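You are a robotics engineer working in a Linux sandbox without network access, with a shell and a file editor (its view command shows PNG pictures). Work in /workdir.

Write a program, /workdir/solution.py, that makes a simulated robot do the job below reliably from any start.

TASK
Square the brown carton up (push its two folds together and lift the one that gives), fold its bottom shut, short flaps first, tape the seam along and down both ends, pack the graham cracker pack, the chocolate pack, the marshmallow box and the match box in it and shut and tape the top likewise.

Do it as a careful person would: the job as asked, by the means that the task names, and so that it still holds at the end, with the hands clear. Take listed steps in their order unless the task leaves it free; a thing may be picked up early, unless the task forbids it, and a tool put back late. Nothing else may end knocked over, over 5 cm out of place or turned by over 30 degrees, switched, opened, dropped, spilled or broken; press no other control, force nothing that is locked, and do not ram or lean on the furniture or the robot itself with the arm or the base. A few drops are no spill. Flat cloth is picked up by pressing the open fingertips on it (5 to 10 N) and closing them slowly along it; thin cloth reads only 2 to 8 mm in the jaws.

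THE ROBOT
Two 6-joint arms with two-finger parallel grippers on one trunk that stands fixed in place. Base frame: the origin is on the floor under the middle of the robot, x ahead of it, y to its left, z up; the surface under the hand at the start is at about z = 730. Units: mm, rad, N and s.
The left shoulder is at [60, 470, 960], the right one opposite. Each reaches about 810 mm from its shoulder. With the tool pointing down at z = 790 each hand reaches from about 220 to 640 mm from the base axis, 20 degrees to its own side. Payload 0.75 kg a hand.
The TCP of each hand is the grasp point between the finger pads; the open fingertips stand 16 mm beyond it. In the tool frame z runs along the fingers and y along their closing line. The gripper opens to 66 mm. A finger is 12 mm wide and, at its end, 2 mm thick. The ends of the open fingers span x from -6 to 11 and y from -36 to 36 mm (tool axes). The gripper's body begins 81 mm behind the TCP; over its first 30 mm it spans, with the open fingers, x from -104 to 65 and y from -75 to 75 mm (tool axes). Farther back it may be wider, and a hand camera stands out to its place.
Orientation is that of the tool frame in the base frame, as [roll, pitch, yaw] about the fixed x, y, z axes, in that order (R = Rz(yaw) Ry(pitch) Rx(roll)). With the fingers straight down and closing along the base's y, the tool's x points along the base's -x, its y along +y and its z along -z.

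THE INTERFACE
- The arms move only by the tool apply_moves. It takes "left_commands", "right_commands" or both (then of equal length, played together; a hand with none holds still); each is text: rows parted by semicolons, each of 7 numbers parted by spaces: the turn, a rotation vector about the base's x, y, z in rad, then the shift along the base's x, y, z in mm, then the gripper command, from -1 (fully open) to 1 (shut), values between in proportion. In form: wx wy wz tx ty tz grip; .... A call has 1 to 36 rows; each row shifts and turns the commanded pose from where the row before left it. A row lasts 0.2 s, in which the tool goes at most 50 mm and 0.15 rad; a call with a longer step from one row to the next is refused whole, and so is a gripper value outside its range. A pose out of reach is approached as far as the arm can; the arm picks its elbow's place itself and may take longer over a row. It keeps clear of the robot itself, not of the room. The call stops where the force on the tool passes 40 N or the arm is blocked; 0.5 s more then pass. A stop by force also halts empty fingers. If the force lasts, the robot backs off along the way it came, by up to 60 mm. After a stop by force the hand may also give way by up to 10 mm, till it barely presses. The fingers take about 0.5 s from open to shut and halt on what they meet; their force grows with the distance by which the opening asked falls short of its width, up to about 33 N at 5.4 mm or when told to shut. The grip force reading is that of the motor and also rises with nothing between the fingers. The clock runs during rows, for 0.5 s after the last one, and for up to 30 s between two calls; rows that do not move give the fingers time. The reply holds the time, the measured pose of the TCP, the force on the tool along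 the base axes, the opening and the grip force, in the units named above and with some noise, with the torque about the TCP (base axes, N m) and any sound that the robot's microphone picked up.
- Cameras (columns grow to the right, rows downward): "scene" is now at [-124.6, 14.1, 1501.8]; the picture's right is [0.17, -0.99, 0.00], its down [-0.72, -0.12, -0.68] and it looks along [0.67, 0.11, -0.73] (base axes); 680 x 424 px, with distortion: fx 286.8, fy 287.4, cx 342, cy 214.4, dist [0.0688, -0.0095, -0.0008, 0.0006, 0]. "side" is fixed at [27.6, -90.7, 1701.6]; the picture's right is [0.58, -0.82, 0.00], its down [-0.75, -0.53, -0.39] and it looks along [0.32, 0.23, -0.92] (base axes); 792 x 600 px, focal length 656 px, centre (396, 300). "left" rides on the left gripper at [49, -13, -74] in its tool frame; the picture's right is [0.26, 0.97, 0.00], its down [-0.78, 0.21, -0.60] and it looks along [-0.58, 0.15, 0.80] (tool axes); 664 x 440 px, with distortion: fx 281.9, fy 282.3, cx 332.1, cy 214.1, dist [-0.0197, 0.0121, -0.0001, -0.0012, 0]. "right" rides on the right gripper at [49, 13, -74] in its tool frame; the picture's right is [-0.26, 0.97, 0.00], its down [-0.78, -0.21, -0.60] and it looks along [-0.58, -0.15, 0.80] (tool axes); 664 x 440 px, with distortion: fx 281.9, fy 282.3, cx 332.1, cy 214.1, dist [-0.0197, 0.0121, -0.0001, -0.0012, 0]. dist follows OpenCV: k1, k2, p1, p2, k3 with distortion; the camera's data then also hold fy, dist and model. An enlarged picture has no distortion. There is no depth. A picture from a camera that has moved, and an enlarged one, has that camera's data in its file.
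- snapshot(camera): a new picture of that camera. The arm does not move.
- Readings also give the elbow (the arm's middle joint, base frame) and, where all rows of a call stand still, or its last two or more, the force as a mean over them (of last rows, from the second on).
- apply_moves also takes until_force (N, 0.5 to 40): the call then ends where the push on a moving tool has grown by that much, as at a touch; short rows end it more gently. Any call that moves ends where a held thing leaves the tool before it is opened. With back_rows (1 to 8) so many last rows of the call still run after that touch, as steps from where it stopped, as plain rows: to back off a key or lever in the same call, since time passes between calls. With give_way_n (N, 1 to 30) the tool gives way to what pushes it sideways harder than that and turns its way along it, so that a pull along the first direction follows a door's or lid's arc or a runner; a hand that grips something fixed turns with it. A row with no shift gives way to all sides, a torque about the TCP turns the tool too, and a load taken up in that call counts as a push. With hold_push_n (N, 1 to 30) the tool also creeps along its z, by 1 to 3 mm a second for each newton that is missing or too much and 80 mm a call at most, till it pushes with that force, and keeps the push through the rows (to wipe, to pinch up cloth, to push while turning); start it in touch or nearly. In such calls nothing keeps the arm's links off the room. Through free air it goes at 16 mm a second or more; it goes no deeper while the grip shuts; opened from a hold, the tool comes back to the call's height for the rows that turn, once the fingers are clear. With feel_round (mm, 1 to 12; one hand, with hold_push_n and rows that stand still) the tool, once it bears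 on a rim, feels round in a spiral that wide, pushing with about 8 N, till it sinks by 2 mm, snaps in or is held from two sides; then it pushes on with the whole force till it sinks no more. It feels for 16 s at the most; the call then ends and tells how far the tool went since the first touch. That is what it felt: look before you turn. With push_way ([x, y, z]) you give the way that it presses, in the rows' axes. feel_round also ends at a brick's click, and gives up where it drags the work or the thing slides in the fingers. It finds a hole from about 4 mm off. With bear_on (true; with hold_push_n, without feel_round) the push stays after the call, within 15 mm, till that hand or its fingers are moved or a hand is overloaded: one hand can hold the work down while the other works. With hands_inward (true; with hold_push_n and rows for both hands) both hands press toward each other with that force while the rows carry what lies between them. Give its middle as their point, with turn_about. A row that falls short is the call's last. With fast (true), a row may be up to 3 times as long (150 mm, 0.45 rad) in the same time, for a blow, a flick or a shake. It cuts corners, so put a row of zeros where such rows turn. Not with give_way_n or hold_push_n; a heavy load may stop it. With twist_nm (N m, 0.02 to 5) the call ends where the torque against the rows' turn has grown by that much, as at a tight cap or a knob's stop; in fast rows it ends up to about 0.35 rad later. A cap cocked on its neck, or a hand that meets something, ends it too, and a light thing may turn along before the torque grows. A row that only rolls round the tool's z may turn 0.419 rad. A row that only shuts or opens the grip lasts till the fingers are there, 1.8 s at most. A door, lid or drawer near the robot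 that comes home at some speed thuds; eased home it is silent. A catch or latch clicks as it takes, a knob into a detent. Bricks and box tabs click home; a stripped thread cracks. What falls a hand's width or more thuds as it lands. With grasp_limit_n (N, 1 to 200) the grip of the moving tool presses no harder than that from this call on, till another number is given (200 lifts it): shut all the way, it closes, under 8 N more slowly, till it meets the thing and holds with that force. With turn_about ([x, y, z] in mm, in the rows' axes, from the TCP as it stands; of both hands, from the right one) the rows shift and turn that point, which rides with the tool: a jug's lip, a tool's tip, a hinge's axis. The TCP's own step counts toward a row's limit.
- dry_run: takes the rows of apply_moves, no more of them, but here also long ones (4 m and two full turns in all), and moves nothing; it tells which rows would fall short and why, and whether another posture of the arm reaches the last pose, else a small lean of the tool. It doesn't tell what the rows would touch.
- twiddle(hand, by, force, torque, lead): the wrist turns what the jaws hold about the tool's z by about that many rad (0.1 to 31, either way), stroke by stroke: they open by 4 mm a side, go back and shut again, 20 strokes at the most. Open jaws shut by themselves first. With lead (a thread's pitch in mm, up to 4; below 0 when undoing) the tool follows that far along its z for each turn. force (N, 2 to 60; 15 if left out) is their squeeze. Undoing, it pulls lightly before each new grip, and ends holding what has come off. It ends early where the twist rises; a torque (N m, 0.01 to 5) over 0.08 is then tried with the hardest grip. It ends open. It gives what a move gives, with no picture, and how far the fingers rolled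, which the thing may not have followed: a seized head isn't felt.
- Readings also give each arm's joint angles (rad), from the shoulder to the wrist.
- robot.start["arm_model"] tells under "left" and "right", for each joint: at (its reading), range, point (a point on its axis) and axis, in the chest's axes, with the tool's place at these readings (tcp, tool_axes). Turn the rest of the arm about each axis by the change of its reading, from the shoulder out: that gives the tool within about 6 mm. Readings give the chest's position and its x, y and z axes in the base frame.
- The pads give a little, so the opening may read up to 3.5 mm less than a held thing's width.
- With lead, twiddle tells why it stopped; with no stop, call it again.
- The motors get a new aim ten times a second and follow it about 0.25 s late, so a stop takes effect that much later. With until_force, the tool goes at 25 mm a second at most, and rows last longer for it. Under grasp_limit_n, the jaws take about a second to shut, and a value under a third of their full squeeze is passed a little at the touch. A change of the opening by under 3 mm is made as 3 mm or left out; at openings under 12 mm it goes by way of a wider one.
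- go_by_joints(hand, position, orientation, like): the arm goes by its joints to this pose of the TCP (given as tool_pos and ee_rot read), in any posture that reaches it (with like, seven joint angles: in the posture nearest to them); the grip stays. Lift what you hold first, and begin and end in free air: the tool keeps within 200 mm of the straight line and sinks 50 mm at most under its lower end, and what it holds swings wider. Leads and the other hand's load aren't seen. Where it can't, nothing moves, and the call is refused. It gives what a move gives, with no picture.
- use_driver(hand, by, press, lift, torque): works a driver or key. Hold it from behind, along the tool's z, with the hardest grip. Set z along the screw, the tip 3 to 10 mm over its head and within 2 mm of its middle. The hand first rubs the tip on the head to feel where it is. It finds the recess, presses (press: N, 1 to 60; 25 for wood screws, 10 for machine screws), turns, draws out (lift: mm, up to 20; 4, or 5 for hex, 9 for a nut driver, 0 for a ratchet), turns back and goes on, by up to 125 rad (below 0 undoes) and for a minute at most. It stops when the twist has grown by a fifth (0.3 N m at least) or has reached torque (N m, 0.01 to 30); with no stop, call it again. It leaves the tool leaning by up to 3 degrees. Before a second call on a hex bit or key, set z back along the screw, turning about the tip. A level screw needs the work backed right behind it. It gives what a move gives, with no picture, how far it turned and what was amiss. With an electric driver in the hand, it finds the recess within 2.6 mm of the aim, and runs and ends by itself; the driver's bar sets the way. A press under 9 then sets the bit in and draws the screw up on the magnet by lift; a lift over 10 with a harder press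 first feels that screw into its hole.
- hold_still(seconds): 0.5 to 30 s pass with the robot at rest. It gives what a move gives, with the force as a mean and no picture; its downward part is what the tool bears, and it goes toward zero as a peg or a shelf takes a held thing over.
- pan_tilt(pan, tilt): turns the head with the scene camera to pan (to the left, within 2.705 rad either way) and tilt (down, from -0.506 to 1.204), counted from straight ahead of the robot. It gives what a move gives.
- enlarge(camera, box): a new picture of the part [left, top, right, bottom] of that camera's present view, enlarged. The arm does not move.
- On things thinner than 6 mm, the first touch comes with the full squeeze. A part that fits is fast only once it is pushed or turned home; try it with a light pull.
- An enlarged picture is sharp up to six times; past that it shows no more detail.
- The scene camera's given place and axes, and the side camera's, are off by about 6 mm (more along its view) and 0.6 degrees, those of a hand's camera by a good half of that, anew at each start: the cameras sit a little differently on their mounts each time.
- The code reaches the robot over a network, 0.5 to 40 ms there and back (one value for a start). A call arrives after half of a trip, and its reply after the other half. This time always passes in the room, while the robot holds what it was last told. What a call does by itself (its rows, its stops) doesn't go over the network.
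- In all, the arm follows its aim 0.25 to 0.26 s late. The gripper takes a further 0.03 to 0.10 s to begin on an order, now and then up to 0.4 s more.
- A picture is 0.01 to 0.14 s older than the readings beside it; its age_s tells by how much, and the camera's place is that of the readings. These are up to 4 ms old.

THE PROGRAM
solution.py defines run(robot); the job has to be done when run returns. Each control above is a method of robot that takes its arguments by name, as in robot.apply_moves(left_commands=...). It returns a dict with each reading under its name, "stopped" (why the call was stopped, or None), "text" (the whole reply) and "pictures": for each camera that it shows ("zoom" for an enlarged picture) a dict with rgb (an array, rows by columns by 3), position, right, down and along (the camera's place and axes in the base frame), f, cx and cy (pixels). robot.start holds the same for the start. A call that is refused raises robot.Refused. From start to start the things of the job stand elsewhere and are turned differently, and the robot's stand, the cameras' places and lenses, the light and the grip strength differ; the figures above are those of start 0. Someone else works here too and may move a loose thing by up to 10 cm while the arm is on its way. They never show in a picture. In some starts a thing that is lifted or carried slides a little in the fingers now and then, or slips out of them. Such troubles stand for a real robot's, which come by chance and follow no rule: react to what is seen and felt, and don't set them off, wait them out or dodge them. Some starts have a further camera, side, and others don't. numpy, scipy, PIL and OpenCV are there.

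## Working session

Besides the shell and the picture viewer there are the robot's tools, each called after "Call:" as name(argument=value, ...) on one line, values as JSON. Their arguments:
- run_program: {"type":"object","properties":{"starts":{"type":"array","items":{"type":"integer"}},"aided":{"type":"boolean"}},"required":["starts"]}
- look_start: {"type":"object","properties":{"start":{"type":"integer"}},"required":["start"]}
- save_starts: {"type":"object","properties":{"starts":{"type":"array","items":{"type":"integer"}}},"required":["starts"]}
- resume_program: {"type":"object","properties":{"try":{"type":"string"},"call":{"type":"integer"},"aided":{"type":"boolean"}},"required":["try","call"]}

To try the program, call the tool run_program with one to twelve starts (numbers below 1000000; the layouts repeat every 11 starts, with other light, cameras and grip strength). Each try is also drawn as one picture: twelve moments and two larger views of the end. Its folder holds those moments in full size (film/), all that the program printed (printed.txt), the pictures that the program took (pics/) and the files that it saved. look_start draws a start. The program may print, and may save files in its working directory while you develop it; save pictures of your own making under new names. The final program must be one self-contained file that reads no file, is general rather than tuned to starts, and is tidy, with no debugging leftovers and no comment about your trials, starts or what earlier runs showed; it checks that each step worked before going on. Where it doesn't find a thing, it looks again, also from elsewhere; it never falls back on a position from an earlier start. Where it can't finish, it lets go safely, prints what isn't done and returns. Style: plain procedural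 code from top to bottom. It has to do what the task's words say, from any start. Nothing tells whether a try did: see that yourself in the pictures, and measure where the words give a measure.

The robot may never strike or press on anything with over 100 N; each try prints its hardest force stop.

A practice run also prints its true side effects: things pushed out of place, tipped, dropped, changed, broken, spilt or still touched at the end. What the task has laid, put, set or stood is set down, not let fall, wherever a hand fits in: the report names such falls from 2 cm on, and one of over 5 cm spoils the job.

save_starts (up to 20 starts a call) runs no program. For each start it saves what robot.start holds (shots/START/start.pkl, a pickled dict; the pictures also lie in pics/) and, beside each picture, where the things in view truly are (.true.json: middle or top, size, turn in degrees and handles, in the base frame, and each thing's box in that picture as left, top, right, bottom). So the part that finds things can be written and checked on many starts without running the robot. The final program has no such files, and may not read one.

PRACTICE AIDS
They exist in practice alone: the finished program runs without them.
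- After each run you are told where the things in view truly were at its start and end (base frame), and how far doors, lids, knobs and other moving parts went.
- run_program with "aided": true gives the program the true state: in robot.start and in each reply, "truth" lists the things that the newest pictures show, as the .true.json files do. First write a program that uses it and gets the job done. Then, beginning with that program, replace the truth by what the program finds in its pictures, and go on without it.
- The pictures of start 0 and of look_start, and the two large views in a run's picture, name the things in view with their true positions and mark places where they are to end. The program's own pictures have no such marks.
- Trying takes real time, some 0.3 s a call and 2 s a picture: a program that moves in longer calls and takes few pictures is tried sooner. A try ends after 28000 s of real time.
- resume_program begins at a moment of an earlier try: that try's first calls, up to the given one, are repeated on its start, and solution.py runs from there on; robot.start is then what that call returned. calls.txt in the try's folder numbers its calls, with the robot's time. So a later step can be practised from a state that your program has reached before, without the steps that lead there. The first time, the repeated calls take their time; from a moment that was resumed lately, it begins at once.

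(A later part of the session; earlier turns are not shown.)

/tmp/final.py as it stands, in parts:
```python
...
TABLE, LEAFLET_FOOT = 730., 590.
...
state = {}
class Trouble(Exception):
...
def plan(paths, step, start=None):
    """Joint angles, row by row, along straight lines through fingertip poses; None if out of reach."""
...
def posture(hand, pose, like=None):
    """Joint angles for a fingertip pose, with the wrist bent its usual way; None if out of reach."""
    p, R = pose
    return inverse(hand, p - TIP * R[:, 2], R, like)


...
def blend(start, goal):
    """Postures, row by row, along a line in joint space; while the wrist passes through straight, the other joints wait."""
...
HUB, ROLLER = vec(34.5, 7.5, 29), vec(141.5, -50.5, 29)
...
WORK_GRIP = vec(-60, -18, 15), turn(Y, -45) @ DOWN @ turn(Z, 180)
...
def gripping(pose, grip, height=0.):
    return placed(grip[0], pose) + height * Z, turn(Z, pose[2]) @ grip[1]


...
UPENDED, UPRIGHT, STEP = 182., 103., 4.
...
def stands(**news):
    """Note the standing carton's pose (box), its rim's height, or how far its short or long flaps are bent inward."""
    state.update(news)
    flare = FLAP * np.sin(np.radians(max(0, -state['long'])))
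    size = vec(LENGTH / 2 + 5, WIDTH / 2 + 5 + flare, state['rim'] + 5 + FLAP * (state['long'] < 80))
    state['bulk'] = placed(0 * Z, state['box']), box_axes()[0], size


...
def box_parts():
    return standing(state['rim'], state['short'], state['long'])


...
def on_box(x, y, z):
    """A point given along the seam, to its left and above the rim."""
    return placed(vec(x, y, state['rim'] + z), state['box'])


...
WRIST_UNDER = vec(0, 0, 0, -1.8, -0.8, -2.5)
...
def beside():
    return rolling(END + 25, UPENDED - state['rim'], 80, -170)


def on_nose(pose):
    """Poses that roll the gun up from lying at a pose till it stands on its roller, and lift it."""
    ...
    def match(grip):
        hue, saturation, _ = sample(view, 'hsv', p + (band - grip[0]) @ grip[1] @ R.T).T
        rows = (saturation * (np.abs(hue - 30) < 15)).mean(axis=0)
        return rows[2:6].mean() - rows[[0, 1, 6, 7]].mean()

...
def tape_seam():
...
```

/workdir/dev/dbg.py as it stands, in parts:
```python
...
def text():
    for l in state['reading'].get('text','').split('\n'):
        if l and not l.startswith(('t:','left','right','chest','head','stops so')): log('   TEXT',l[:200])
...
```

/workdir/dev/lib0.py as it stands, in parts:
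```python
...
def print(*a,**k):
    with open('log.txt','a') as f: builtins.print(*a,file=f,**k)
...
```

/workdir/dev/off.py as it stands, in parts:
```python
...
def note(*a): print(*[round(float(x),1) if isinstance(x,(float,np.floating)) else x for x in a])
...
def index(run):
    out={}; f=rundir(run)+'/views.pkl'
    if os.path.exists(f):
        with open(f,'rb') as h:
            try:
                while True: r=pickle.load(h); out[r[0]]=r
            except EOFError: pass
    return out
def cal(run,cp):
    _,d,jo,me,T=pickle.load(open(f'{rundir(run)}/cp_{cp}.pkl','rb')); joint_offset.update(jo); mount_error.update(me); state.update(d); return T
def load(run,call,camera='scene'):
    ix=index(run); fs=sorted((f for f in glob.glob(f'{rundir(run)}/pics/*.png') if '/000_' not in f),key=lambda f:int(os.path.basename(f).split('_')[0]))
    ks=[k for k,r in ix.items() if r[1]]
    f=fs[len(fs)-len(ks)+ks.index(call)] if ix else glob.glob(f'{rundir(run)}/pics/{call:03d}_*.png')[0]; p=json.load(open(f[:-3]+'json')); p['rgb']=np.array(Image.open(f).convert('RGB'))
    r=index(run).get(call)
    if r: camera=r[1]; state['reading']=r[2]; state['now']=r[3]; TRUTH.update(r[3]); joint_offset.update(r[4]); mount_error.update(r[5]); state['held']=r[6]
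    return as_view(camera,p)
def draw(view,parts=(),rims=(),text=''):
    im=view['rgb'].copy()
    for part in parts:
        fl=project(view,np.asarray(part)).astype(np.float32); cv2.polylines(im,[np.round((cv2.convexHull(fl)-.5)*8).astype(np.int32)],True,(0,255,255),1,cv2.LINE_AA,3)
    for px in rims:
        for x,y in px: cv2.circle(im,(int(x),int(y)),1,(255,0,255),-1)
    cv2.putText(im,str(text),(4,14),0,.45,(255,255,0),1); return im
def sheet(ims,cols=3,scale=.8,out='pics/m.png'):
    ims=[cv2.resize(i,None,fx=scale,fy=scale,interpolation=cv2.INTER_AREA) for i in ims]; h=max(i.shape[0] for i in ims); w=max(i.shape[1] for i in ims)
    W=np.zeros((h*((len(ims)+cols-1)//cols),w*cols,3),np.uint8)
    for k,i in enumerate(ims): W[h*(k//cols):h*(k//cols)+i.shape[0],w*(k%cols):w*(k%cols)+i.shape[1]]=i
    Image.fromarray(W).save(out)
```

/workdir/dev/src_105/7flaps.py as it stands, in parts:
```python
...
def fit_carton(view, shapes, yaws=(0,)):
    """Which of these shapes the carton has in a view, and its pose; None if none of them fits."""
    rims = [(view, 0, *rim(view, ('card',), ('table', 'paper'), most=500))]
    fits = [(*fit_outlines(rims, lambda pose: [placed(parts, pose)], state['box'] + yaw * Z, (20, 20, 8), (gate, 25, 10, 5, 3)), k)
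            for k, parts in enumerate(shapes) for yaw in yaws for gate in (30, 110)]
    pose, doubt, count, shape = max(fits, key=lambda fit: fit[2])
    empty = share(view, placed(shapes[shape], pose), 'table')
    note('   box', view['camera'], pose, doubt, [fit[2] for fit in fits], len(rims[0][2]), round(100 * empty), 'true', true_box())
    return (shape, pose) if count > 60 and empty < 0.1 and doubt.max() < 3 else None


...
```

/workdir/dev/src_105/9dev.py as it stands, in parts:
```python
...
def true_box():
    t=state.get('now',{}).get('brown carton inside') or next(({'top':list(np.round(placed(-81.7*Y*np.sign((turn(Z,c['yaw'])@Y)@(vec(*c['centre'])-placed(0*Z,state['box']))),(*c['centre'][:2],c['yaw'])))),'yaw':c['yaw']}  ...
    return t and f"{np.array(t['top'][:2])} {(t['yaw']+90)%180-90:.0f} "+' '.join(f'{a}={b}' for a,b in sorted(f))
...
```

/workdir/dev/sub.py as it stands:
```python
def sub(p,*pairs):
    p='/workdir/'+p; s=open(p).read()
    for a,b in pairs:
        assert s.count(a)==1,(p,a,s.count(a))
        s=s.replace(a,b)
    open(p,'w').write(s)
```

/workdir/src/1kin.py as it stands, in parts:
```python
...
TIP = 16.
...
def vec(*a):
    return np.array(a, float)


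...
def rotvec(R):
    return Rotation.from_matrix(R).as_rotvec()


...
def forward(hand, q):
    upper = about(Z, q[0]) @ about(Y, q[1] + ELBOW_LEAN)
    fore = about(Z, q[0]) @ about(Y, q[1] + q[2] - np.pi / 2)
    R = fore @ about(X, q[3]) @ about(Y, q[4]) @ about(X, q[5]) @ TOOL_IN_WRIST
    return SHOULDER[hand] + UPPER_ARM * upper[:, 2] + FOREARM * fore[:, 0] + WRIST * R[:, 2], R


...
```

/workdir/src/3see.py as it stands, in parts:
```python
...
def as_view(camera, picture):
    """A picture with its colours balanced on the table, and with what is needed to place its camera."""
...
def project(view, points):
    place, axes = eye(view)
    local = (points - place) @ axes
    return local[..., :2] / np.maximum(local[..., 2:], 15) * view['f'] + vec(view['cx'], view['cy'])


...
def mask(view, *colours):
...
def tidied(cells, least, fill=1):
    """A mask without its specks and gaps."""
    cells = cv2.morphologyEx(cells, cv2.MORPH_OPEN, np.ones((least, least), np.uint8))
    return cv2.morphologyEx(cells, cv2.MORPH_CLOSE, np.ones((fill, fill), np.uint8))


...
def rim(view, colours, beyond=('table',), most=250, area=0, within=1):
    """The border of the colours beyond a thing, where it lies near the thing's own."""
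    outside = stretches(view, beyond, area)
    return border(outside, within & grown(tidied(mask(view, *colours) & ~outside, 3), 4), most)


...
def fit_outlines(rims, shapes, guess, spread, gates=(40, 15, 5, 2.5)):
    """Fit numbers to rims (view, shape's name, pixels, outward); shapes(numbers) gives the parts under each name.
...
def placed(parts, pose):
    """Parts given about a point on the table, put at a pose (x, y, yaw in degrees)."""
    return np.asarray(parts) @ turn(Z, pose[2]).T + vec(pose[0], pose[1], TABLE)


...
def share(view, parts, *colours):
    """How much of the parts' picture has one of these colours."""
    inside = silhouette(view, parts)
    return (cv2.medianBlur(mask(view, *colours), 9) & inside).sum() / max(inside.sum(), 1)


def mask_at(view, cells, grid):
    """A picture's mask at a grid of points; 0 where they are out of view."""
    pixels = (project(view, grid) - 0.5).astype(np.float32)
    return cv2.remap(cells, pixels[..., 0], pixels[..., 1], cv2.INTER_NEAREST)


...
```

View /workdir/runs/106_start110/film/10_557s.png

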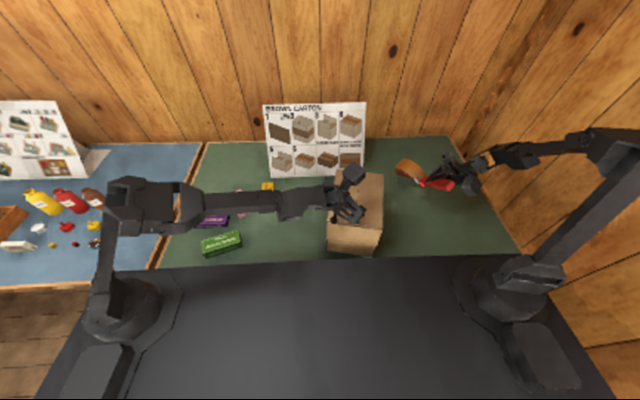

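```bash
cd /workdir; cat > /tmp/v.py <<'E'
exec(open('/workdir/dev/off.py').read())
cal('105_start66','fold_flaps')
state.update(held=WORK_GRIP,track=0)
pose=vec(472,-455,55)
q0=posture('right',gripping(pose,WORK_GRIP),WRIST_UNDER)
pl=plan({'right':on_nose(pose)},15,{'right':q0})['right']
sw=blend(pl[-1],posture('right',beside()))
print(len(pl),len(sw))
prev=None
for k,q in enumerate(pl+sw):
    p,R=forward('right',q); p=p+TIP*R[:,2]; G=R@WORK_GRIP[1].T; ro=p+G@(ROLLER-WORK_GRIP[0]); hub=p+G@(HUB-WORK_GRIP[0])
    if prev is not None and (k%5==0 or k>=len(pl)-8):
        print(k if k<len(pl) else 's%d'%(k-len(pl)+1),'roller',ro.round(),'hub',hub.round(),'v',((hub-prev[0])*5).round(),'w',(rotvec(G@prev[1].T)*5).round(1),'nose',G[:,0].round(1),'face',G[:,2].round(1),'tool',R[:,2].round(1),q.round(2).tolist())
    prev=hub,G
E
python3 -W ignore /tmp/v.py
```

```text
65 28
5 roller [ 595. -368.  761.] hub [ 482. -410.  780.] v [-4. 12. 20.] w [ 0.   0.2 -0.1] nose [ 0.7  0.8 -0.1] face [ 0.2 -0.   1. ] tool [ 0.3  0.6 -0.8] [-0.45, 0.48, 2.15, -2.03, -0.8, -2.16]
10 roller [ 595. -368.  761.] hub [ 483. -397.  799.] v [-0. 13. 18.] w [ 0.   0.2 -0.1] nose [ 0.7  0.7 -0.2] face [ 0.3 -0.1  0.9] tool [ 0.3  0.5 -0.8] [-0.39, 0.38, 2.17, -2.17, -0.82, -1.75]
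15 roller [ 595. -368.  761.] hub [ 487. -386.  814.] v [ 4. 11. 14.] w [ 0.   0.1 -0.1] nose [ 0.8  0.6 -0.3] face [ 0.5 -0.2  0.9] tool [ 0.2  0.6 -0.8] [-0.33, 0.31, 2.17, -2.24, -0.86, -1.43]
20 roller [ 595. -368.  760.] hub [ 494. -376.  827.] v [ 7. 10. 12.] w [ 0.1  0.1 -0.1] nose [ 0.8  0.5 -0.3] face [ 0.5 -0.3  0.8] tool [ 0.2  0.6 -0.8] [-0.29, 0.27, 2.15, -2.28, -0.92, -1.15]
25 roller [ 595. -368.  759.] hub [ 503. -368.  838.] v [10.  8. 10.] w [ 0.1  0.1 -0.1] nose [ 0.8  0.4 -0.4] face [ 0.6 -0.4  0.7] tool [ 0.2  0.6 -0.8] [-0.25, 0.24, 2.13, -2.29, -0.97, -0.88]
30 roller [ 595. -368.  757.] hub [ 514. -361.  847.] v [13.  5.  8.] w [ 0.1  0.1 -0.2] nose [ 0.8  0.3 -0.5] face [ 0.6 -0.6  0.6] tool [ 0.2  0.6 -0.8] [-0.21, 0.23, 2.11, -2.26, -1.01, -0.65]
35 roller [ 595. -368.  754.] hub [ 526. -356.  854.] v [14.  2.  6.] w [ 0.1  0.1 -0.2] nose [ 0.8  0.3 -0.6] face [ 0.6 -0.7  0.5] tool [ 0.2  0.7 -0.7] [-0.18, 0.22, 2.09, -2.21, -1.02, -0.43]
40 roller [ 595. -368.  752.] hub [ 538. -354.  859.] v [12.  3.  5.] w [ 0.1  0.1 -0.2] nose [ 0.8  0.2 -0.6] face [ 0.5 -0.8  0.4] tool [ 0.2  0.7 -0.7] [-0.15, 0.22, 2.07, -2.14, -1.02, -0.23]
45 roller [ 595. -368.  749.] hub [ 552. -355.  862.] v [12. -1.  3.] w [ 0.1  0.1 -0.2] nose [ 0.7  0.1 -0.7] face [ 0.4 -0.9  0.2] tool [ 0.3  0.7 -0.7] [-0.13, 0.21, 2.06, -2.06, -0.99, -0.05]
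50 roller [ 595. -369.  746.] hub [ 564. -358.  863.] v [12. -4.  1.] w [ 0.1  0.1 -0.2] nose [ 0.7  0.  -0.7] face [ 0.2 -1.   0.1] tool [ 0.3  0.7 -0.6] [-0.11, 0.21, 2.06, -1.97, -0.93, 0.12]
55 roller [ 595. -369.  743.] hub [ 575. -364.  863.] v [10. -6. -0.] w [ 0.1  0.1 -0.2] nose [ 0.6 -0.  -0.8] face [ 0. -1.  0.] tool [ 0.4  0.7 -0.6] [-0.08, 0.2, 2.07, -1.87, -0.86, 0.28]
57 roller [ 595. -368.  742.] hub [ 579. -366.  863.] v [ 9. -6. -1.] w [ 0.1  0.1 -0.2] nose [ 0.6 -0.  -0.8] face [-0. -1.  0.] tool [ 0.4  0.7 -0.6] [-0.07, 0.2, 2.07, -1.83, -0.82, 0.34]
58 roller [ 595. -368.  742.] hub [ 581. -367.  863.] v [ 9. -5. -1.] w [ 0.1  0.1 -0.2] nose [ 0.6 -0.  -0.8] face [-0.1 -1.   0. ] tool [ 0.5  0.7 -0.6] [-0.06, 0.2, 2.07, -1.81, -0.8, 0.37]
59 roller [ 582. -365.  752.] hub [ 570. -364.  873.] v [-53.  14.  49.] w [ 0.   0.1 -0. ] nose [ 0.6 -0.1 -0.8] face [-0.1 -1.  -0. ] tool [ 0.5  0.7 -0.6] [-0.05, 0.15, 2.09, -1.85, -0.8, 0.44]
60 roller [ 570. -362.  761.] hub [ 559. -361.  882.] v [-53.  14.  49.] w [ 0.   0.1 -0. ] nose [ 0.5 -0.1 -0.8] face [-0.1 -1.  -0. ] tool [ 0.5  0.7 -0.6] [-0.04, 0.09, 2.11, -1.88, -0.79, 0.5]
61 roller [ 557. -359.  771.] hub [ 549. -358.  892.] v [-53.  14.  49.] w [ 0.   0.1 -0. ] nose [ 0.5 -0.1 -0.8] face [-0.1 -1.  -0. ] tool [ 0.5  0.7 -0.6] [-0.03, 0.04, 2.13, -1.92, -0.79, 0.57]
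62 roller [ 545. -356.  781.] hub [ 538. -355.  902.] v [-53.  14.  49.] w [ 0.   0.1 -0. ] nose [ 0.5 -0.1 -0.9] face [-0.1 -1.  -0. ] tool [ 0.5  0.7 -0.6] [-0.01, -0.0, 2.14, -1.95, -0.8, 0.65]
63 roller [ 532. -353.  790.] hub [ 527. -352.  912.] v [-53.  15.  49.] w [ 0.   0.1 -0. ] nose [ 0.5 -0.1 -0.9] face [-0.1 -1.  -0. ] tool [ 0.5  0.7 -0.6] [-0.0, -0.05, 2.16, -1.99, -0.8, 0.72]
64 roller [ 520. -350.  800.] hub [ 517. -350.  922.] v [-54.  15.  49.] w [ 0.   0.1 -0. ] nose [ 0.5 -0.1 -0.9] face [-0.1 -1.   0. ] tool [ 0.4  0.7 -0.6] [0.01, -0.1, 2.16, -2.04, -0.81, 0.8]
s1 roller [ 564. -348.  830.] hub [ 547. -351.  950.] v [152.  -9. 144.] w [ 0.2 -0.5 -0.2] nose [ 0.6 -0.1 -0.8] face [-0.2 -1.  -0. ] tool [ 0.5  0.6 -0.5] [0.01, -0.1, 2.14, -1.92, -0.75, 0.7]
s2 roller [ 603. -353.  861.] hub [ 574. -358.  979.] v [135. -32. 144.] w [ 0.1 -0.5 -0.3] nose [ 0.7 -0.1 -0.7] face [-0.2 -1.  -0.1] tool [ 0.6  0.6 -0.5] [0.02, -0.09, 2.11, -1.8, -0.68, 0.6]
s3 roller [ 637. -364.  892.] hub [ 597. -368. 1007.] v [116. -53. 140.] w [ 0.1 -0.5 -0.3] nose [ 0.7 -0.1 -0.7] face [-0.3 -1.  -0.1] tool [ 0.7  0.6 -0.4] [0.02, -0.09, 2.09, -1.68, -0.62, 0.51]
s4 roller [ 666. -379.  922.] hub [ 617. -382. 1033.] v [ 97. -70. 131.] w [ 0.1 -0.4 -0.3] nose [ 0.8 -0.2 -0.6] face [-0.3 -0.9 -0.2] tool [ 0.8  0.5 -0.3] [0.02, -0.09, 2.06, -1.56, -0.56, 0.41]
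s5 roller [ 689. -399.  949.] hub [ 632. -399. 1057.] v [ 79. -83. 118.] w [ 0.  -0.3 -0.4] nose [ 0.8 -0.2 -0.6] face [-0.4 -0.9 -0.2] tool [ 0.8  0.5 -0.3] [0.02, -0.08, 2.04, -1.44, -0.5, 0.31]
s6 roller [ 707. -421.  973.] hub [ 645. -417. 1078.] v [ 61. -92. 103.] w [ 0.  -0.3 -0.4] nose [ 0.8 -0.3 -0.5] face [-0.4 -0.9 -0.2] tool [ 0.9  0.4 -0.2] [0.02, -0.08, 2.01, -1.32, -0.44, 0.21]
s7 roller [ 719. -445.  993.] hub [ 654. -437. 1095.] v [ 44. -96.  86.] w [ 0.  -0.2 -0.4] nose [ 0.8 -0.3 -0.5] face [-0.5 -0.8 -0.3] tool [ 0.9  0.4 -0.2] [0.03, -0.08, 1.99, -1.2, -0.37, 0.11]
s8 roller [ 727. -468. 1008.] hub [ 660. -456. 1108.] v [ 30. -96.  67.] w [ 0.  -0.1 -0.4] nose [ 0.8 -0.4 -0.5] face [-0.5 -0.8 -0.3] tool [ 0.9  0.3 -0.2] [0.03, -0.07, 1.96, -1.08, -0.31, 0.01]
s9 roller [ 731. -491. 1018.] hub [ 663. -474. 1118.] v [ 17. -91.  49.] w [ 0.  -0.1 -0.3] nose [ 0.8 -0.4 -0.5] face [-0.6 -0.8 -0.3] tool [ 1.   0.2 -0.1] [0.03, -0.07, 1.93, -0.96, -0.25, -0.08]
s10 roller [ 718. -522. 1000.] hub [ 657. -497. 1103.] v [ -29. -116.  -75.] w [-0.1  0.3 -0.4] nose [ 0.7 -0.5 -0.5] face [-0.7 -0.7 -0.2] tool [ 1.   0.2 -0.2] [0.03, -0.07, 1.93, -0.96, -0.15, -0.08]
s11 roller [ 701. -552.  984.] hub [ 649. -520. 1089.] v [ -42. -115.  -70.] w [-0.1  0.3 -0.4] nose [ 0.6 -0.6 -0.5] face [-0.7 -0.7 -0.2] tool [ 1.   0.1 -0.3] [0.03, -0.07, 1.93, -0.96, -0.05, -0.08]
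s12 roller [ 682. -581.  969.] hub [ 638. -543. 1076.] v [ -55. -113.  -64.] w [-0.1  0.3 -0.4] nose [ 0.6 -0.6 -0.6] face [-0.8 -0.6 -0.1] tool [ 0.9 -0.  -0.3] [0.03, -0.07, 1.93, -0.96, 0.05, -0.08]
s13 roller [ 659. -609.  956.] hub [ 624. -565. 1065.] v [ -67. -110.  -58.] w [-0.1  0.3 -0.4] nose [ 0.5 -0.7 -0.6] face [-0.8 -0.5 -0. ] tool [ 0.9 -0.1 -0.4] [0.03, -0.07, 1.93, -0.96, 0.15, -0.08]
s14 roller [ 633. -635.  946.] hub [ 609. -586. 1054.] v [ -79. -106.  -51.] w [-0.1  0.3 -0.4] nose [ 0.4 -0.7 -0.6] face [-0.9 -0.5  0. ] tool [ 0.9 -0.2 -0.4] [0.03, -0.07, 1.93, -0.96, 0.25, -0.08]
s15 roller [ 618. -642.  939.] hub [ 600. -593. 1049.] v [-43. -36. -26.] w [ 0.1  0.2 -0.2] nose [ 0.3 -0.7 -0.6] face [-0.9 -0.4  0. ] tool [ 0.9 -0.2 -0.5] [0.03, -0.07, 1.91, -0.84, 0.32, -0.18]
s16 roller [ 601. -643.  930.] hub [ 591. -596. 1042.] v [-46. -15. -37.] w [ 0.1  0.3 -0.2] nose [ 0.3 -0.7 -0.6] face [-0.9 -0.4  0.1] tool [ 0.8 -0.2 -0.5] [0.03, -0.06, 1.88, -0.72, 0.4, -0.28]
s17 roller [ 584. -638.  919.] hub [ 582. -595. 1033.] v [-47.   8. -46.] w [ 0.1  0.3 -0.1] nose [ 0.2 -0.7 -0.7] face [-0.9 -0.4  0.1] tool [ 0.8 -0.2 -0.6] [0.04, -0.06, 1.86, -0.59, 0.47, -0.38]
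s18 roller [ 567. -629.  908.] hub [ 573. -589. 1023.] v [-46.  31. -50.] w [ 0.2  0.3 -0. ] nose [ 0.2 -0.7 -0.7] face [-0.9 -0.4  0.2] tool [ 0.8 -0.2 -0.6] [0.04, -0.06, 1.83, -0.47, 0.54, -0.48]
s19 roller [ 551. -614.  897.] hub [ 564. -578. 1013.] v [-43.  53. -50.] w [0.2 0.3 0.1] nose [ 0.1 -0.7 -0.7] face [-0.9 -0.4  0.2] tool [ 0.7 -0.2 -0.7] [0.04, -0.05, 1.8, -0.35, 0.62, -0.58]
s20 roller [ 536. -594.  887.] hub [ 556. -563. 1003.] v [-40.  76. -47.] w [0.2 0.3 0.2] nose [ 0.1 -0.6 -0.8] face [-0.8 -0.5  0.3] tool [ 0.7 -0.1 -0.7] [0.04, -0.05, 1.78, -0.23, 0.69, -0.68]
s21 roller [ 523. -570.  879.] hub [ 549. -543.  995.] v [-36.  97. -40.] w [0.3 0.3 0.2] nose [ 0.1 -0.6 -0.8] face [-0.8 -0.5  0.3] tool [ 0.6 -0.  -0.8] [0.04, -0.05, 1.75, -0.11, 0.76, -0.78]
s22 roller [ 512. -541.  873.] hub [ 542. -520.  989.] v [-33. 116. -30.] w [0.3 0.3 0.3] nose [ 0.1 -0.5 -0.8] face [-0.8 -0.6  0.3] tool [ 0.6  0.  -0.8] [0.05, -0.04, 1.73, 0.02, 0.84, -0.88]
s23 roller [ 502. -510.  870.] hub [ 536. -493.  986.] v [-30. 134. -16.] w [0.3 0.2 0.4] nose [ 0.1 -0.5 -0.9] face [-0.7 -0.7  0.3] tool [ 0.5  0.1 -0.8] [0.05, -0.04, 1.7, 0.14, 0.91, -0.98]
s24 roller [ 493. -475.  871.] hub [ 531. -464.  986.] v [-27. 149.   1.] w [0.3 0.2 0.5] nose [ 0.1 -0.4 -0.9] face [-0.6 -0.7  0.3] tool [ 0.5  0.2 -0.8] [0.05, -0.04, 1.67, 0.26, 0.98, -1.08]
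s25 roller [ 486. -439.  875.] hub [ 525. -432.  990.] v [-27. 160.  20.] w [0.4 0.1 0.5] nose [ 0.1 -0.3 -0.9] face [-0.5 -0.8  0.2] tool [ 0.4  0.3 -0.8] [0.05, -0.03, 1.65, 0.38, 1.06, -1.18]
s26 roller [ 480. -400.  884.] hub [ 520. -398.  998.] v [-27. 169.  42.] w [0.4 0.1 0.6] nose [ 0.1 -0.2 -1. ] face [-0.4 -0.9  0.2] tool [ 0.4  0.5 -0.8] [0.05, -0.03, 1.62, 0.5, 1.13, -1.28]
s27 roller [ 475. -361.  896.] hub [ 514. -363. 1011.] v [-30. 174.  65.] w [ 0.4 -0.   0.6] nose [ 0.1 -0.1 -1. ] face [-0.3 -0.9  0.1] tool [ 0.3  0.6 -0.8] [0.06, -0.03, 1.6, 0.62, 1.2, -1.38]
s28 roller [ 469. -320.  914.] hub [ 507. -328. 1029.] v [-35. 174.  90.] w [ 0.4 -0.1  0.6] nose [ 0.2 -0.  -1. ] face [-0.2 -1.   0. ] tool [ 0.3  0.7 -0.7] [0.06, -0.02, 1.57, 0.75, 1.28, -1.48]
```

```bash
cd /workdir; python3 - <<'E'
import glob,os
from PIL import Image
L=[l.split() for l in open('runs/106_start101/calls.txt')]
pc=[(int(l[0]),l[1]) for l in L if l[3] in('enlarge','snapshot')]
fs=sorted((f for f in glob.glob('runs/106_start101/pics/*.png') if '/000_' not in f),key=lambda f:int(os.path.basename(f).split('_')[0]))
print(len(pc),len(fs))
print([(c,t,os.path.basename(f)[:-9]) for (c,t),f in zip(pc,fs) if 450<float(t)<1100])
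E
```

```text
166 166
[(330, '480.8', '368'), (331, '481.8', '369'), (345, '519.4', '384'), (346, '519.8', '385'), (350, '531.2', '390'), (363, '571.8', '404'), (383, '600.5', '425'), (387, '609.5', '429'), (404, '645.3', '447'), (412, '659.3', '456'), (416, '662.1', '460'), (440, '702.0', '485'), (441, '702.1', '486'), (452, '718.1', '497'), (453, '718.1', '498'), (454, '720.2', '499'), (463, '756.6', '509'), (472, '771.0', '518'), (474, '772.5', '520'), (495, '809.8', '542'), (496, '809.9', '543'), (508, '827.0', '556'), (509, '827.1', '557'), (510, '828.9', '558'), (519, '866.0', '568'), (530, '882.4', '579'), (533, '884.6', '582'), (556, '923.9', '606'), (557, '924.0', '607'), (571, '942.4', '621'), (572, '942.5', '622'), (587, '963.8', '638'), (615, '1052.4', '667'), (616, '1052.7', '668'), (618, '1057.7', '670'), (620, '1062.5', '672'), (625, '1080.4', '678')]
```

```bash
cd /workdir; cat > dev/pm.py <<'E'
import sys,glob
from PIL import Image,ImageDraw
run=glob.glob(f'/workdir/runs/{sys.argv[1]}*')[0]; ims=[]
for n in sys.argv[3:]:
    im=Image.open(glob.glob(f'{run}/pics/{int(n):03d}_*.png')[0]).convert('RGB'); im=im.resize((450,int(450*im.height/im.width))); ImageDraw.Draw(im).text((4,4),n,fill=(255,255,0)); ims.append(im)
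c=int(sys.argv[2]); h=max(i.height for i in ims); W=Image.new('RGB',(450*c,h*((len(ims)+c-1)//c)))
for k,i in enumerate(ims): W.paste(i,(450*(k%c),h*(k//c)))
W.save('/workdir/pics/m.png')
E
python3 dev/pm.py 106_start101 3 485 486 497 498 499 543 556 557 621
```

```text
(no output)
```

View /workdir/pics/m.png

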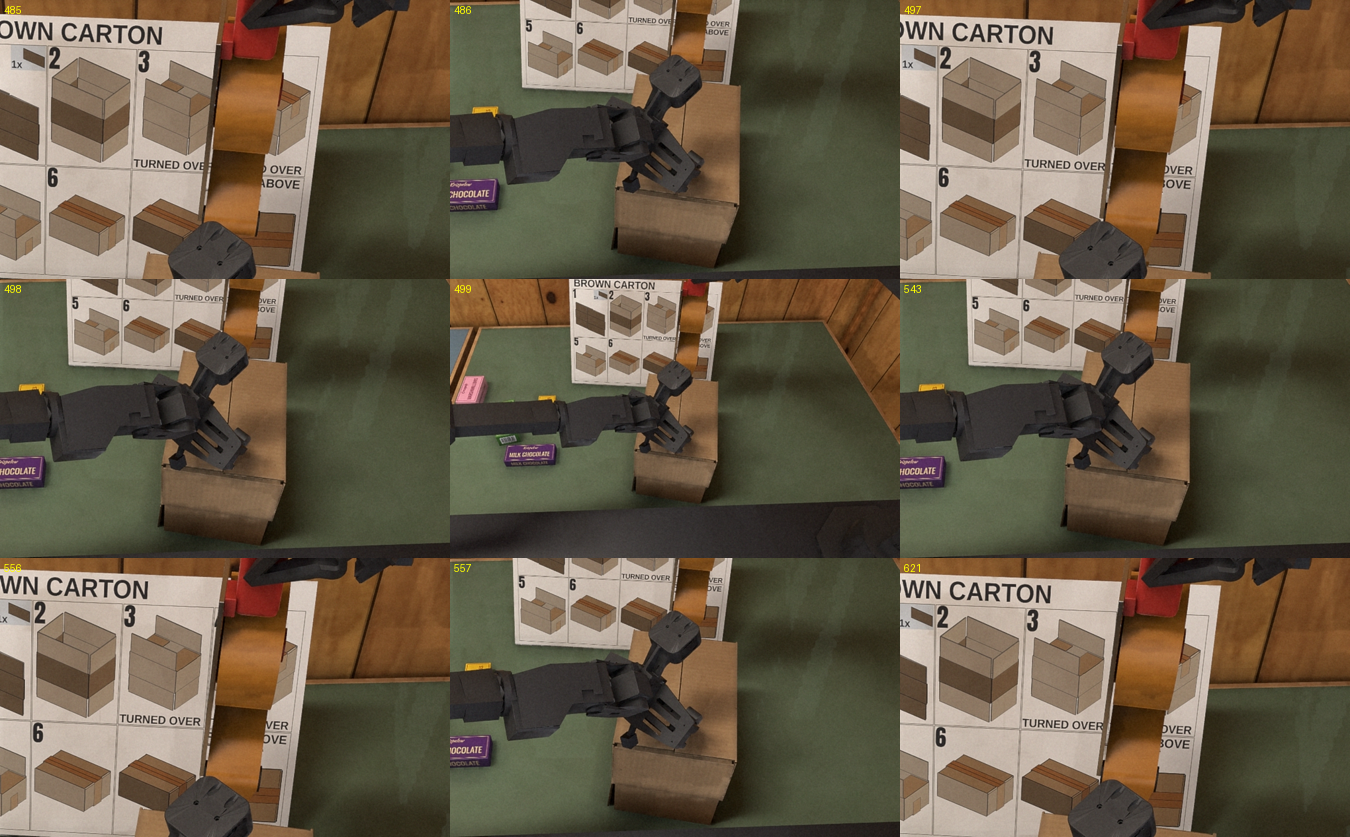

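```bash
cd /workdir; cat > dev/boxtest.py <<'E'
exec(open('/workdir/dev/off.py').read())
import re
from multiprocessing import Pool
def one(d):
    run=os.path.basename(d); log=open(d+'/log.txt').read(); out=[]; ix=index(run)
    marks=[(m.group(1),int(m.group(2))) for m in re.finditer(r'== (\S+) call (\d+)',log)]
    for (name,a),(_,b) in zip(marks,marks[1:]):
        cp={'tape_seam':'fold_flaps','tape_seam(*[])':'fold_flaps2'}.get(name)
        if not cp: continue
        cal(run,cp); box=state['box']; n=0
        for c in [k for k in ix if a<k<=b and ix[k][1]=='scene']:
            v=load(run,c); px=project(v,on_box(0,0,-20)); h,w=v['rgb'].shape[:2]
            if abs(px[0]/w-.5)>.08 or abs(px[1]/h-.5)>.12: continue
            tb=true_box(); t=tb and re.match(r'\[(.*?)\] (-?\d+)',tb)
            if not t: continue
            t=np.r_[np.array(t.group(1).split(),float),float(t.group(2))]; row=[]
            for beyond in (('table','paper'),('table','shade','paper')):
                rims=[(v,0,*rim(v,('card',),beyond,most=500))]
                fits=[fit_outlines(rims,lambda p:[placed(box_parts(),p)],box,(20,20,8),(g,25,10,5,3)) for g in (30,110)]
                p,doubt,count=max(fits,key=lambda f:f[2]); row+=[*(p-t),doubt.max(),count]
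            out.append((run,c,name,row)); n+=1
            if n==3: break
    return out
with Pool(2) as p: R=[r for rs in p.map(one,sorted(glob.glob('runs/10[3-5]_*'))) for r in rs]
pickle.dump(R,open('/tmp/R.pkl','wb'))
for name in ('tape_seam','tape_seam(*[])'):
    A=np.array([r[3] for r in R if r[2]==name]); print(name,len(A)); print('mean',A.mean(0).round(2).tolist()); print('std',A.std(0).round(2).tolist()); print('min',A.min(0).round(1).tolist()); print('max',A.max(0).round(1).tolist())
E
time python3 -W ignore dev/boxtest.py
```

```text
tape_seam 102
mean [-2.73, -1.7, -0.39, 2.28, 87.68, -2.04, -2.46, -0.23, 2.14, 99.58]
std [4.7, 2.95, 0.98, 2.07, 37.81, 4.62, 2.89, 0.87, 1.94, 39.52]
min [-14.5, -8.6, -2.9, 0.5, 24.0, -13.9, -8.8, -2.3, 0.6, 38.0]
max [7.1, 4.8, 6.1, 11.4, 171.0, 6.8, 4.5, 4.0, 13.4, 168.0]
tape_seam(*[]) 102
mean [0.13, -2.45, 0.1, 1.74, 118.51, 1.55, -2.69, -0.08, 1.81, 125.52]
std [4.15, 3.88, 0.67, 1.52, 57.91, 3.86, 2.87, 0.69, 1.48, 60.46]
min [-10.5, -12.6, -1.6, 0.5, 27.0, -7.1, -10.0, -1.5, 0.6, 34.0]
max [6.9, 4.7, 2.3, 6.2, 218.0, 7.4, 4.1, 3.7, 5.3, 223.0]
real	1m16.741s
user	1m59.194s
sys	0m2.398s
```

```bash
cd /workdir; python3 - <<'E'
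import pickle,numpy as np
R=pickle.load(open('/tmp/R.pkl','rb'))
for name in ('tape_seam','tape_seam(*[])'):
    A=np.array([r[3] for r in R if r[2]==name and r[3][4]>70]); print(name,len(A)); print('mean',A.mean(0).round(2).tolist()); print('std',A.std(0).round(2).tolist()); print('min',A.min(0).round(1).tolist()); print('max',A.max(0).round(1).tolist())
    D=A[:,5:8]-A[:,:3]; print('diff',D.mean(0).round(2),D.std(0).round(2),np.abs(D).max(0).round(1))
E
```

```text
tape_seam 68
mean [-2.77, -1.52, -0.38, 1.03, 111.37, -2.32, -1.94, -0.16, 1.04, 125.09]
std [4.59, 2.67, 0.59, 0.32, 20.65, 4.59, 2.68, 0.79, 0.31, 18.83]
min [-14.5, -6.3, -1.4, 0.5, 77.0, -13.9, -6.8, -1.1, 0.6, 91.0]
max [5.1, 4.6, 0.7, 1.8, 171.0, 5.9, 4.5, 4.0, 2.2, 168.0]
diff [ 0.45 -0.42  0.21] [0.83 1.21 0.64] [2.5 7.5 4.1]
tape_seam(*[]) 67
mean [1.04, -1.6, -0.02, 0.7, 156.7, 1.64, -2.18, -0.17, 0.79, 165.6]
std [3.86, 3.03, 0.47, 0.11, 28.61, 3.81, 2.82, 0.42, 0.12, 28.93]
min [-7.6, -7.1, -1.0, 0.5, 92.0, -6.7, -6.8, -1.3, 0.6, 113.0]
max [6.9, 4.6, 0.9, 1.1, 218.0, 7.2, 4.1, 0.9, 1.2, 223.0]
diff [ 0.6  -0.58 -0.15] [0.67 0.82 0.29] [1.6 2.6 0.8]
```

```bash
cd /workdir; cat > /tmp/v.py <<'E'
exec(open('/workdir/dev/off.py').read())
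ims=[]
stands(box=vec(365,-120,-12),rim=UPENDED,short=87,long=90)
for n in (486,498,499,543,557,622):
    f=f'runs/106_start101/pics/{n}_zoom'; p=json.load(open(f+'.json')); p['rgb']=np.array(Image.open(f+'.png').convert('RGB')); v=as_view('scene',p)
    for beyond in (('table','paper'),('table','shade','paper')):
        rims=[(v,0,*rim(v,('card',),beyond,most=500))]
        fits=[fit_outlines(rims,lambda p:[placed(box_parts(),p)],state['box'],(20,20,8),(g,25,10,5,3)) for g in (30,110)]
        p,doubt,count=max(fits,key=lambda f:f[2]); print(n,p,doubt,count,len(rims[0][2]),share(v,placed(box_parts(),p),'table'))
        if n in (498,557): ims.append(draw(v,placed(box_parts(),p),[rims[0][2]],n))
sheet(ims,2,1)
E
python3 -W ignore /tmp/v.py
```

```text
486 [ 381.5 -129.8  -12.2] [1.8 0.6 0.3] 90 435 0.0040530809587491
486 [ 382.  -129.8  -11.9] [1.4 0.6 0.4] 131 474 0.0015677214406534922
498 [ 382.2 -129.9  -12.3] [3.2 0.8 0.4] 80 423 0.0024770869457517958
498 [ 382.2 -129.3  -11.8] [1.5 0.6 0.4] 115 467 0.0016090768437338834
499 [ 381.2 -129.9  -12.3] [3.3 1.2 0.7] 40 405 0.003256133914239853
499 [ 381.9 -130.7  -11. ] [2.3 1.  0.7] 64 436 0.002104107583935596
543 [ 379.6 -134.5  -12.3] [2.7 0.8 0.4] 85 420 0.007343261477702814
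543 [ 379.8 -134.3  -11.6] [2.  0.6 0.3] 126 453 0.005713815924692728
557 [ 380.8 -135.6  -12.1] [2.5 0.7 0.3] 85 443 0.004770521467346603
557 [ 378.7 -135.3  -11.7] [2.3 0.6 0.4] 119 483 0.0078991527851676
622 [ 381.2 -135.5  -12.2] [2.1 0.6 0.3] 82 437 0.0039922624192287115
622 [ 381.2 -135.5  -11.9] [1.3 0.5 0.4] 125 483 0.0032055892325079625
```

View /workdir/pics/m.png

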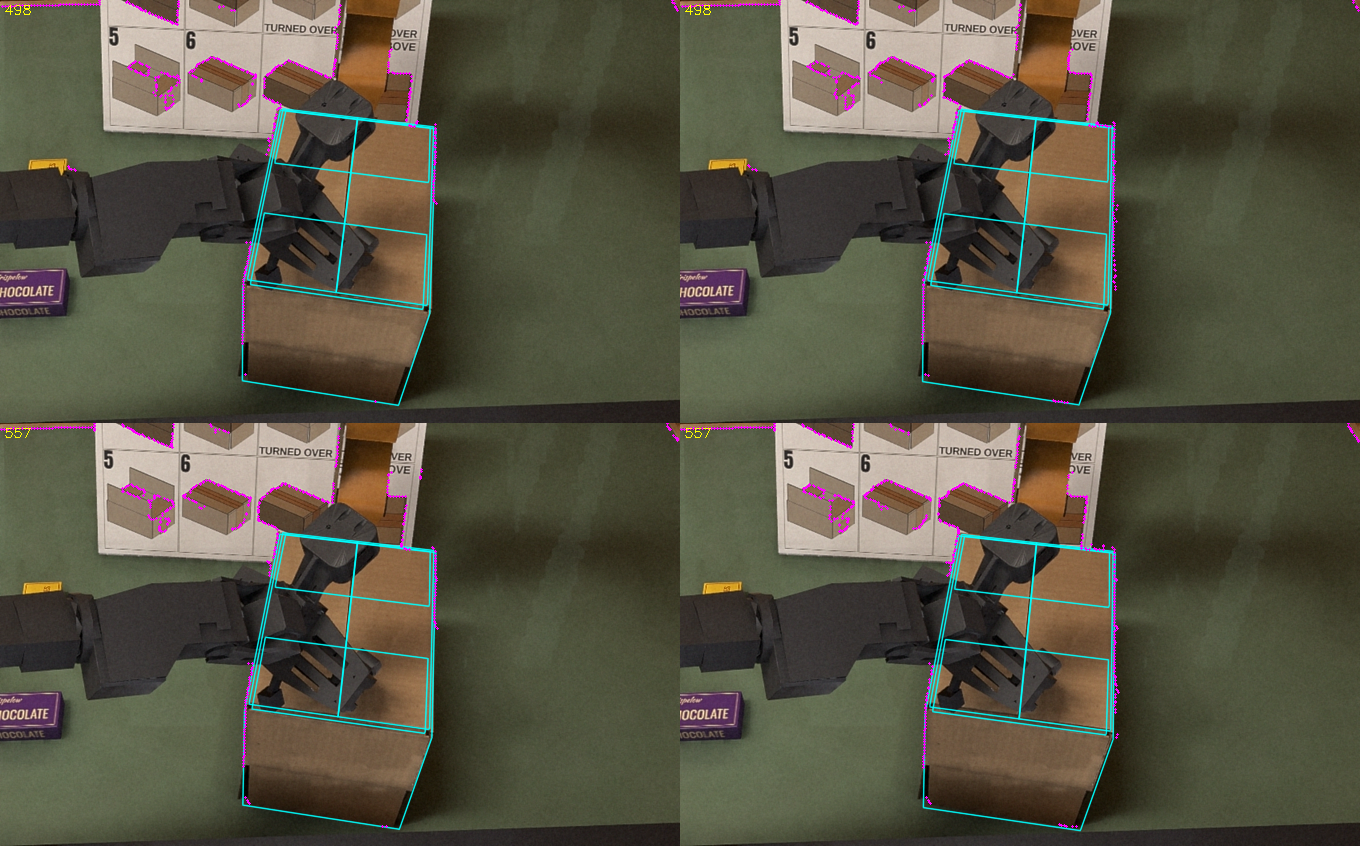

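```bash
cd /workdir; cat > /tmp/e.py <<'E'
exec(open('/workdir/dev/sub.py').read())
sub('src/7flaps.py',('''    rims = [(view, 0, *rim(view, ('card',), ('table', 'paper'), most=500))]
    fits = [(*fit_outlines(rims, lambda pose: [placed(parts, pose)], state['box'] + yaw * Z, (20, 20, 8), (gate, 25, 10, 5, 3)), k)
            for k, parts in enumerate(shapes) for yaw in yaws for gate in (30, 110)]
    pose, doubt, count, shape = max(fits, key=lambda fit: fit[2])
    empty = share(view, placed(shapes[shape], pose), 'table')
    note('   box', view['camera'], pose, doubt, [fit[2] for fit in fits], len(rims[0][2]), round(100 * empty), 'true', true_box())
    return (shape, pose) if count > 60 and empty < 0.1 and doubt.max() < 3 else None
''','''    for beyond in (('table', 'paper'), ('table', 'shade', 'paper')):
        rims = [(view, 0, *rim(view, ('card',), beyond, most=500))]
        fits = [(*fit_outlines(rims, lambda pose: [placed(parts, pose)], state['box'] + yaw * Z, (20, 20, 8), (gate, 25, 10, 5, 3)), k)
                for k, parts in enumerate(shapes) for yaw in yaws for gate in (30, 110)]
        pose, doubt, count, shape = max(fits, key=lambda fit: fit[2])
        empty = share(view, placed(shapes[shape], pose), 'table')
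        note('   box', view['camera'], pose, doubt, [fit[2] for fit in fits], len(rims[0][2]), round(100 * empty), 'true', true_box())
        if count > 60 and empty < 0.1 and doubt.max() < 4:
            return shape, pose
    return None
'''))
E
python3 /tmp/e.py; cat > /tmp/v.py <<'E'
exec(open('/workdir/dev/off.py').read())
seen=set()
for d in sorted(glob.glob('runs/10[345]_*')):
    run=os.path.basename(d); s=int(run.split('start')[1])%11
    if s in seen: continue
    seen.add(s); T=cal(run,'survey'); ix=index(run)
    f=sorted(glob.glob(d+'/pics/*_scene.png'))[1]; p=json.load(open(f[:-3]+'json')); p['rgb']=np.array(Image.open(f).convert('RGB')); v=as_view('scene',p)
    G=np.stack(np.meshgrid(np.arange(150,1000,2.),np.arange(-900,-200,2.),[TABLE]),axis=-1)[:,:,0]
    c=tidied(mask_at(v,mask(v,'table'),G),7); c=cv2.fillConvexPoly(c,cv2.convexHull(cv2.findNonZero(c)),1)
    o=[int(G[c[:,(x-150)//2].argmax(),0,1]) for x in (350,450,550,650,750)]
    far=[int(G[0,c[(y+900)//2].nonzero()[0].max(),0]) if c[(y+900)//2].any() else 0 for y in (-350,-500)]
    print(s,'right edge',o,'far',far,'gun',state.get('gun home'),[ (t['centre'],t['yaw']) for n,t in T.items() if 'gun' in n or 'leaflet' in n])
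E
python3 -W ignore /tmp/v.py | sort -n
```

```text
0 right edge [-710, -710, -710, -708, -708] far [896, 900] gun None [([476.0, -451.0, 759.0], 14.0), ([728.0, -8.0, 863.0], -90.0)]
1 right edge [-718, -716, -714, -712, -710] far [838, 938] gun None [([410.0, -370.0, 759.0], 13.0), ([783.0, -111.0, 863.0], -94.0)]
2 right edge [-770, -766, -764, -762, -760] far [902, 942] gun None [([464.0, -404.0, 759.0], 14.0), ([726.0, -72.0, 863.0], -96.0)]
3 right edge [-718, -716, -716, -714, -712] far [968, 982] gun None [([582.0, -378.0, 759.0], 32.0)]
4 right edge [-724, -722, -722, -722, -720] far [868, 954] gun None [([535.0, -439.0, 759.0], -3.0), ([798.0, -82.0, 863.0], -92.0)]
5 right edge [-660, -658, -656, -652, -650] far [796, 882] gun None [([438.0, -366.0, 759.0], 33.0), ([742.0, -72.0, 863.0], -95.0)]
6 right edge [-712, -712, -710, -708, -708] far [726, 856] gun None [([417.0, -351.0, 759.0], 33.0), ([698.0, -171.0, 863.0], -89.0)]
7 right edge [-708, -706, -706, -706, -704] far [948, 952] gun None [([767.0, 36.0, 863.0], -97.0), ([495.0, -417.0, 759.0], 5.0)]
8 right edge [-656, -656, -654, -652, -650] far [892, 936] gun None [([414.0, -388.0, 759.0], -8.0), ([756.0, -81.0, 863.0], -103.0)]
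9 right edge [-768, -768, -766, -766, -764] far [768, 928] gun None [([511.0, -470.0, 759.0], 7.0), ([708.0, -164.0, 863.0], -90.0)]
10 right edge [-712, -710, -708, -708, -706] far [928, 994] gun None [([474.0, -416.0, 759.0], 10.0)]
```

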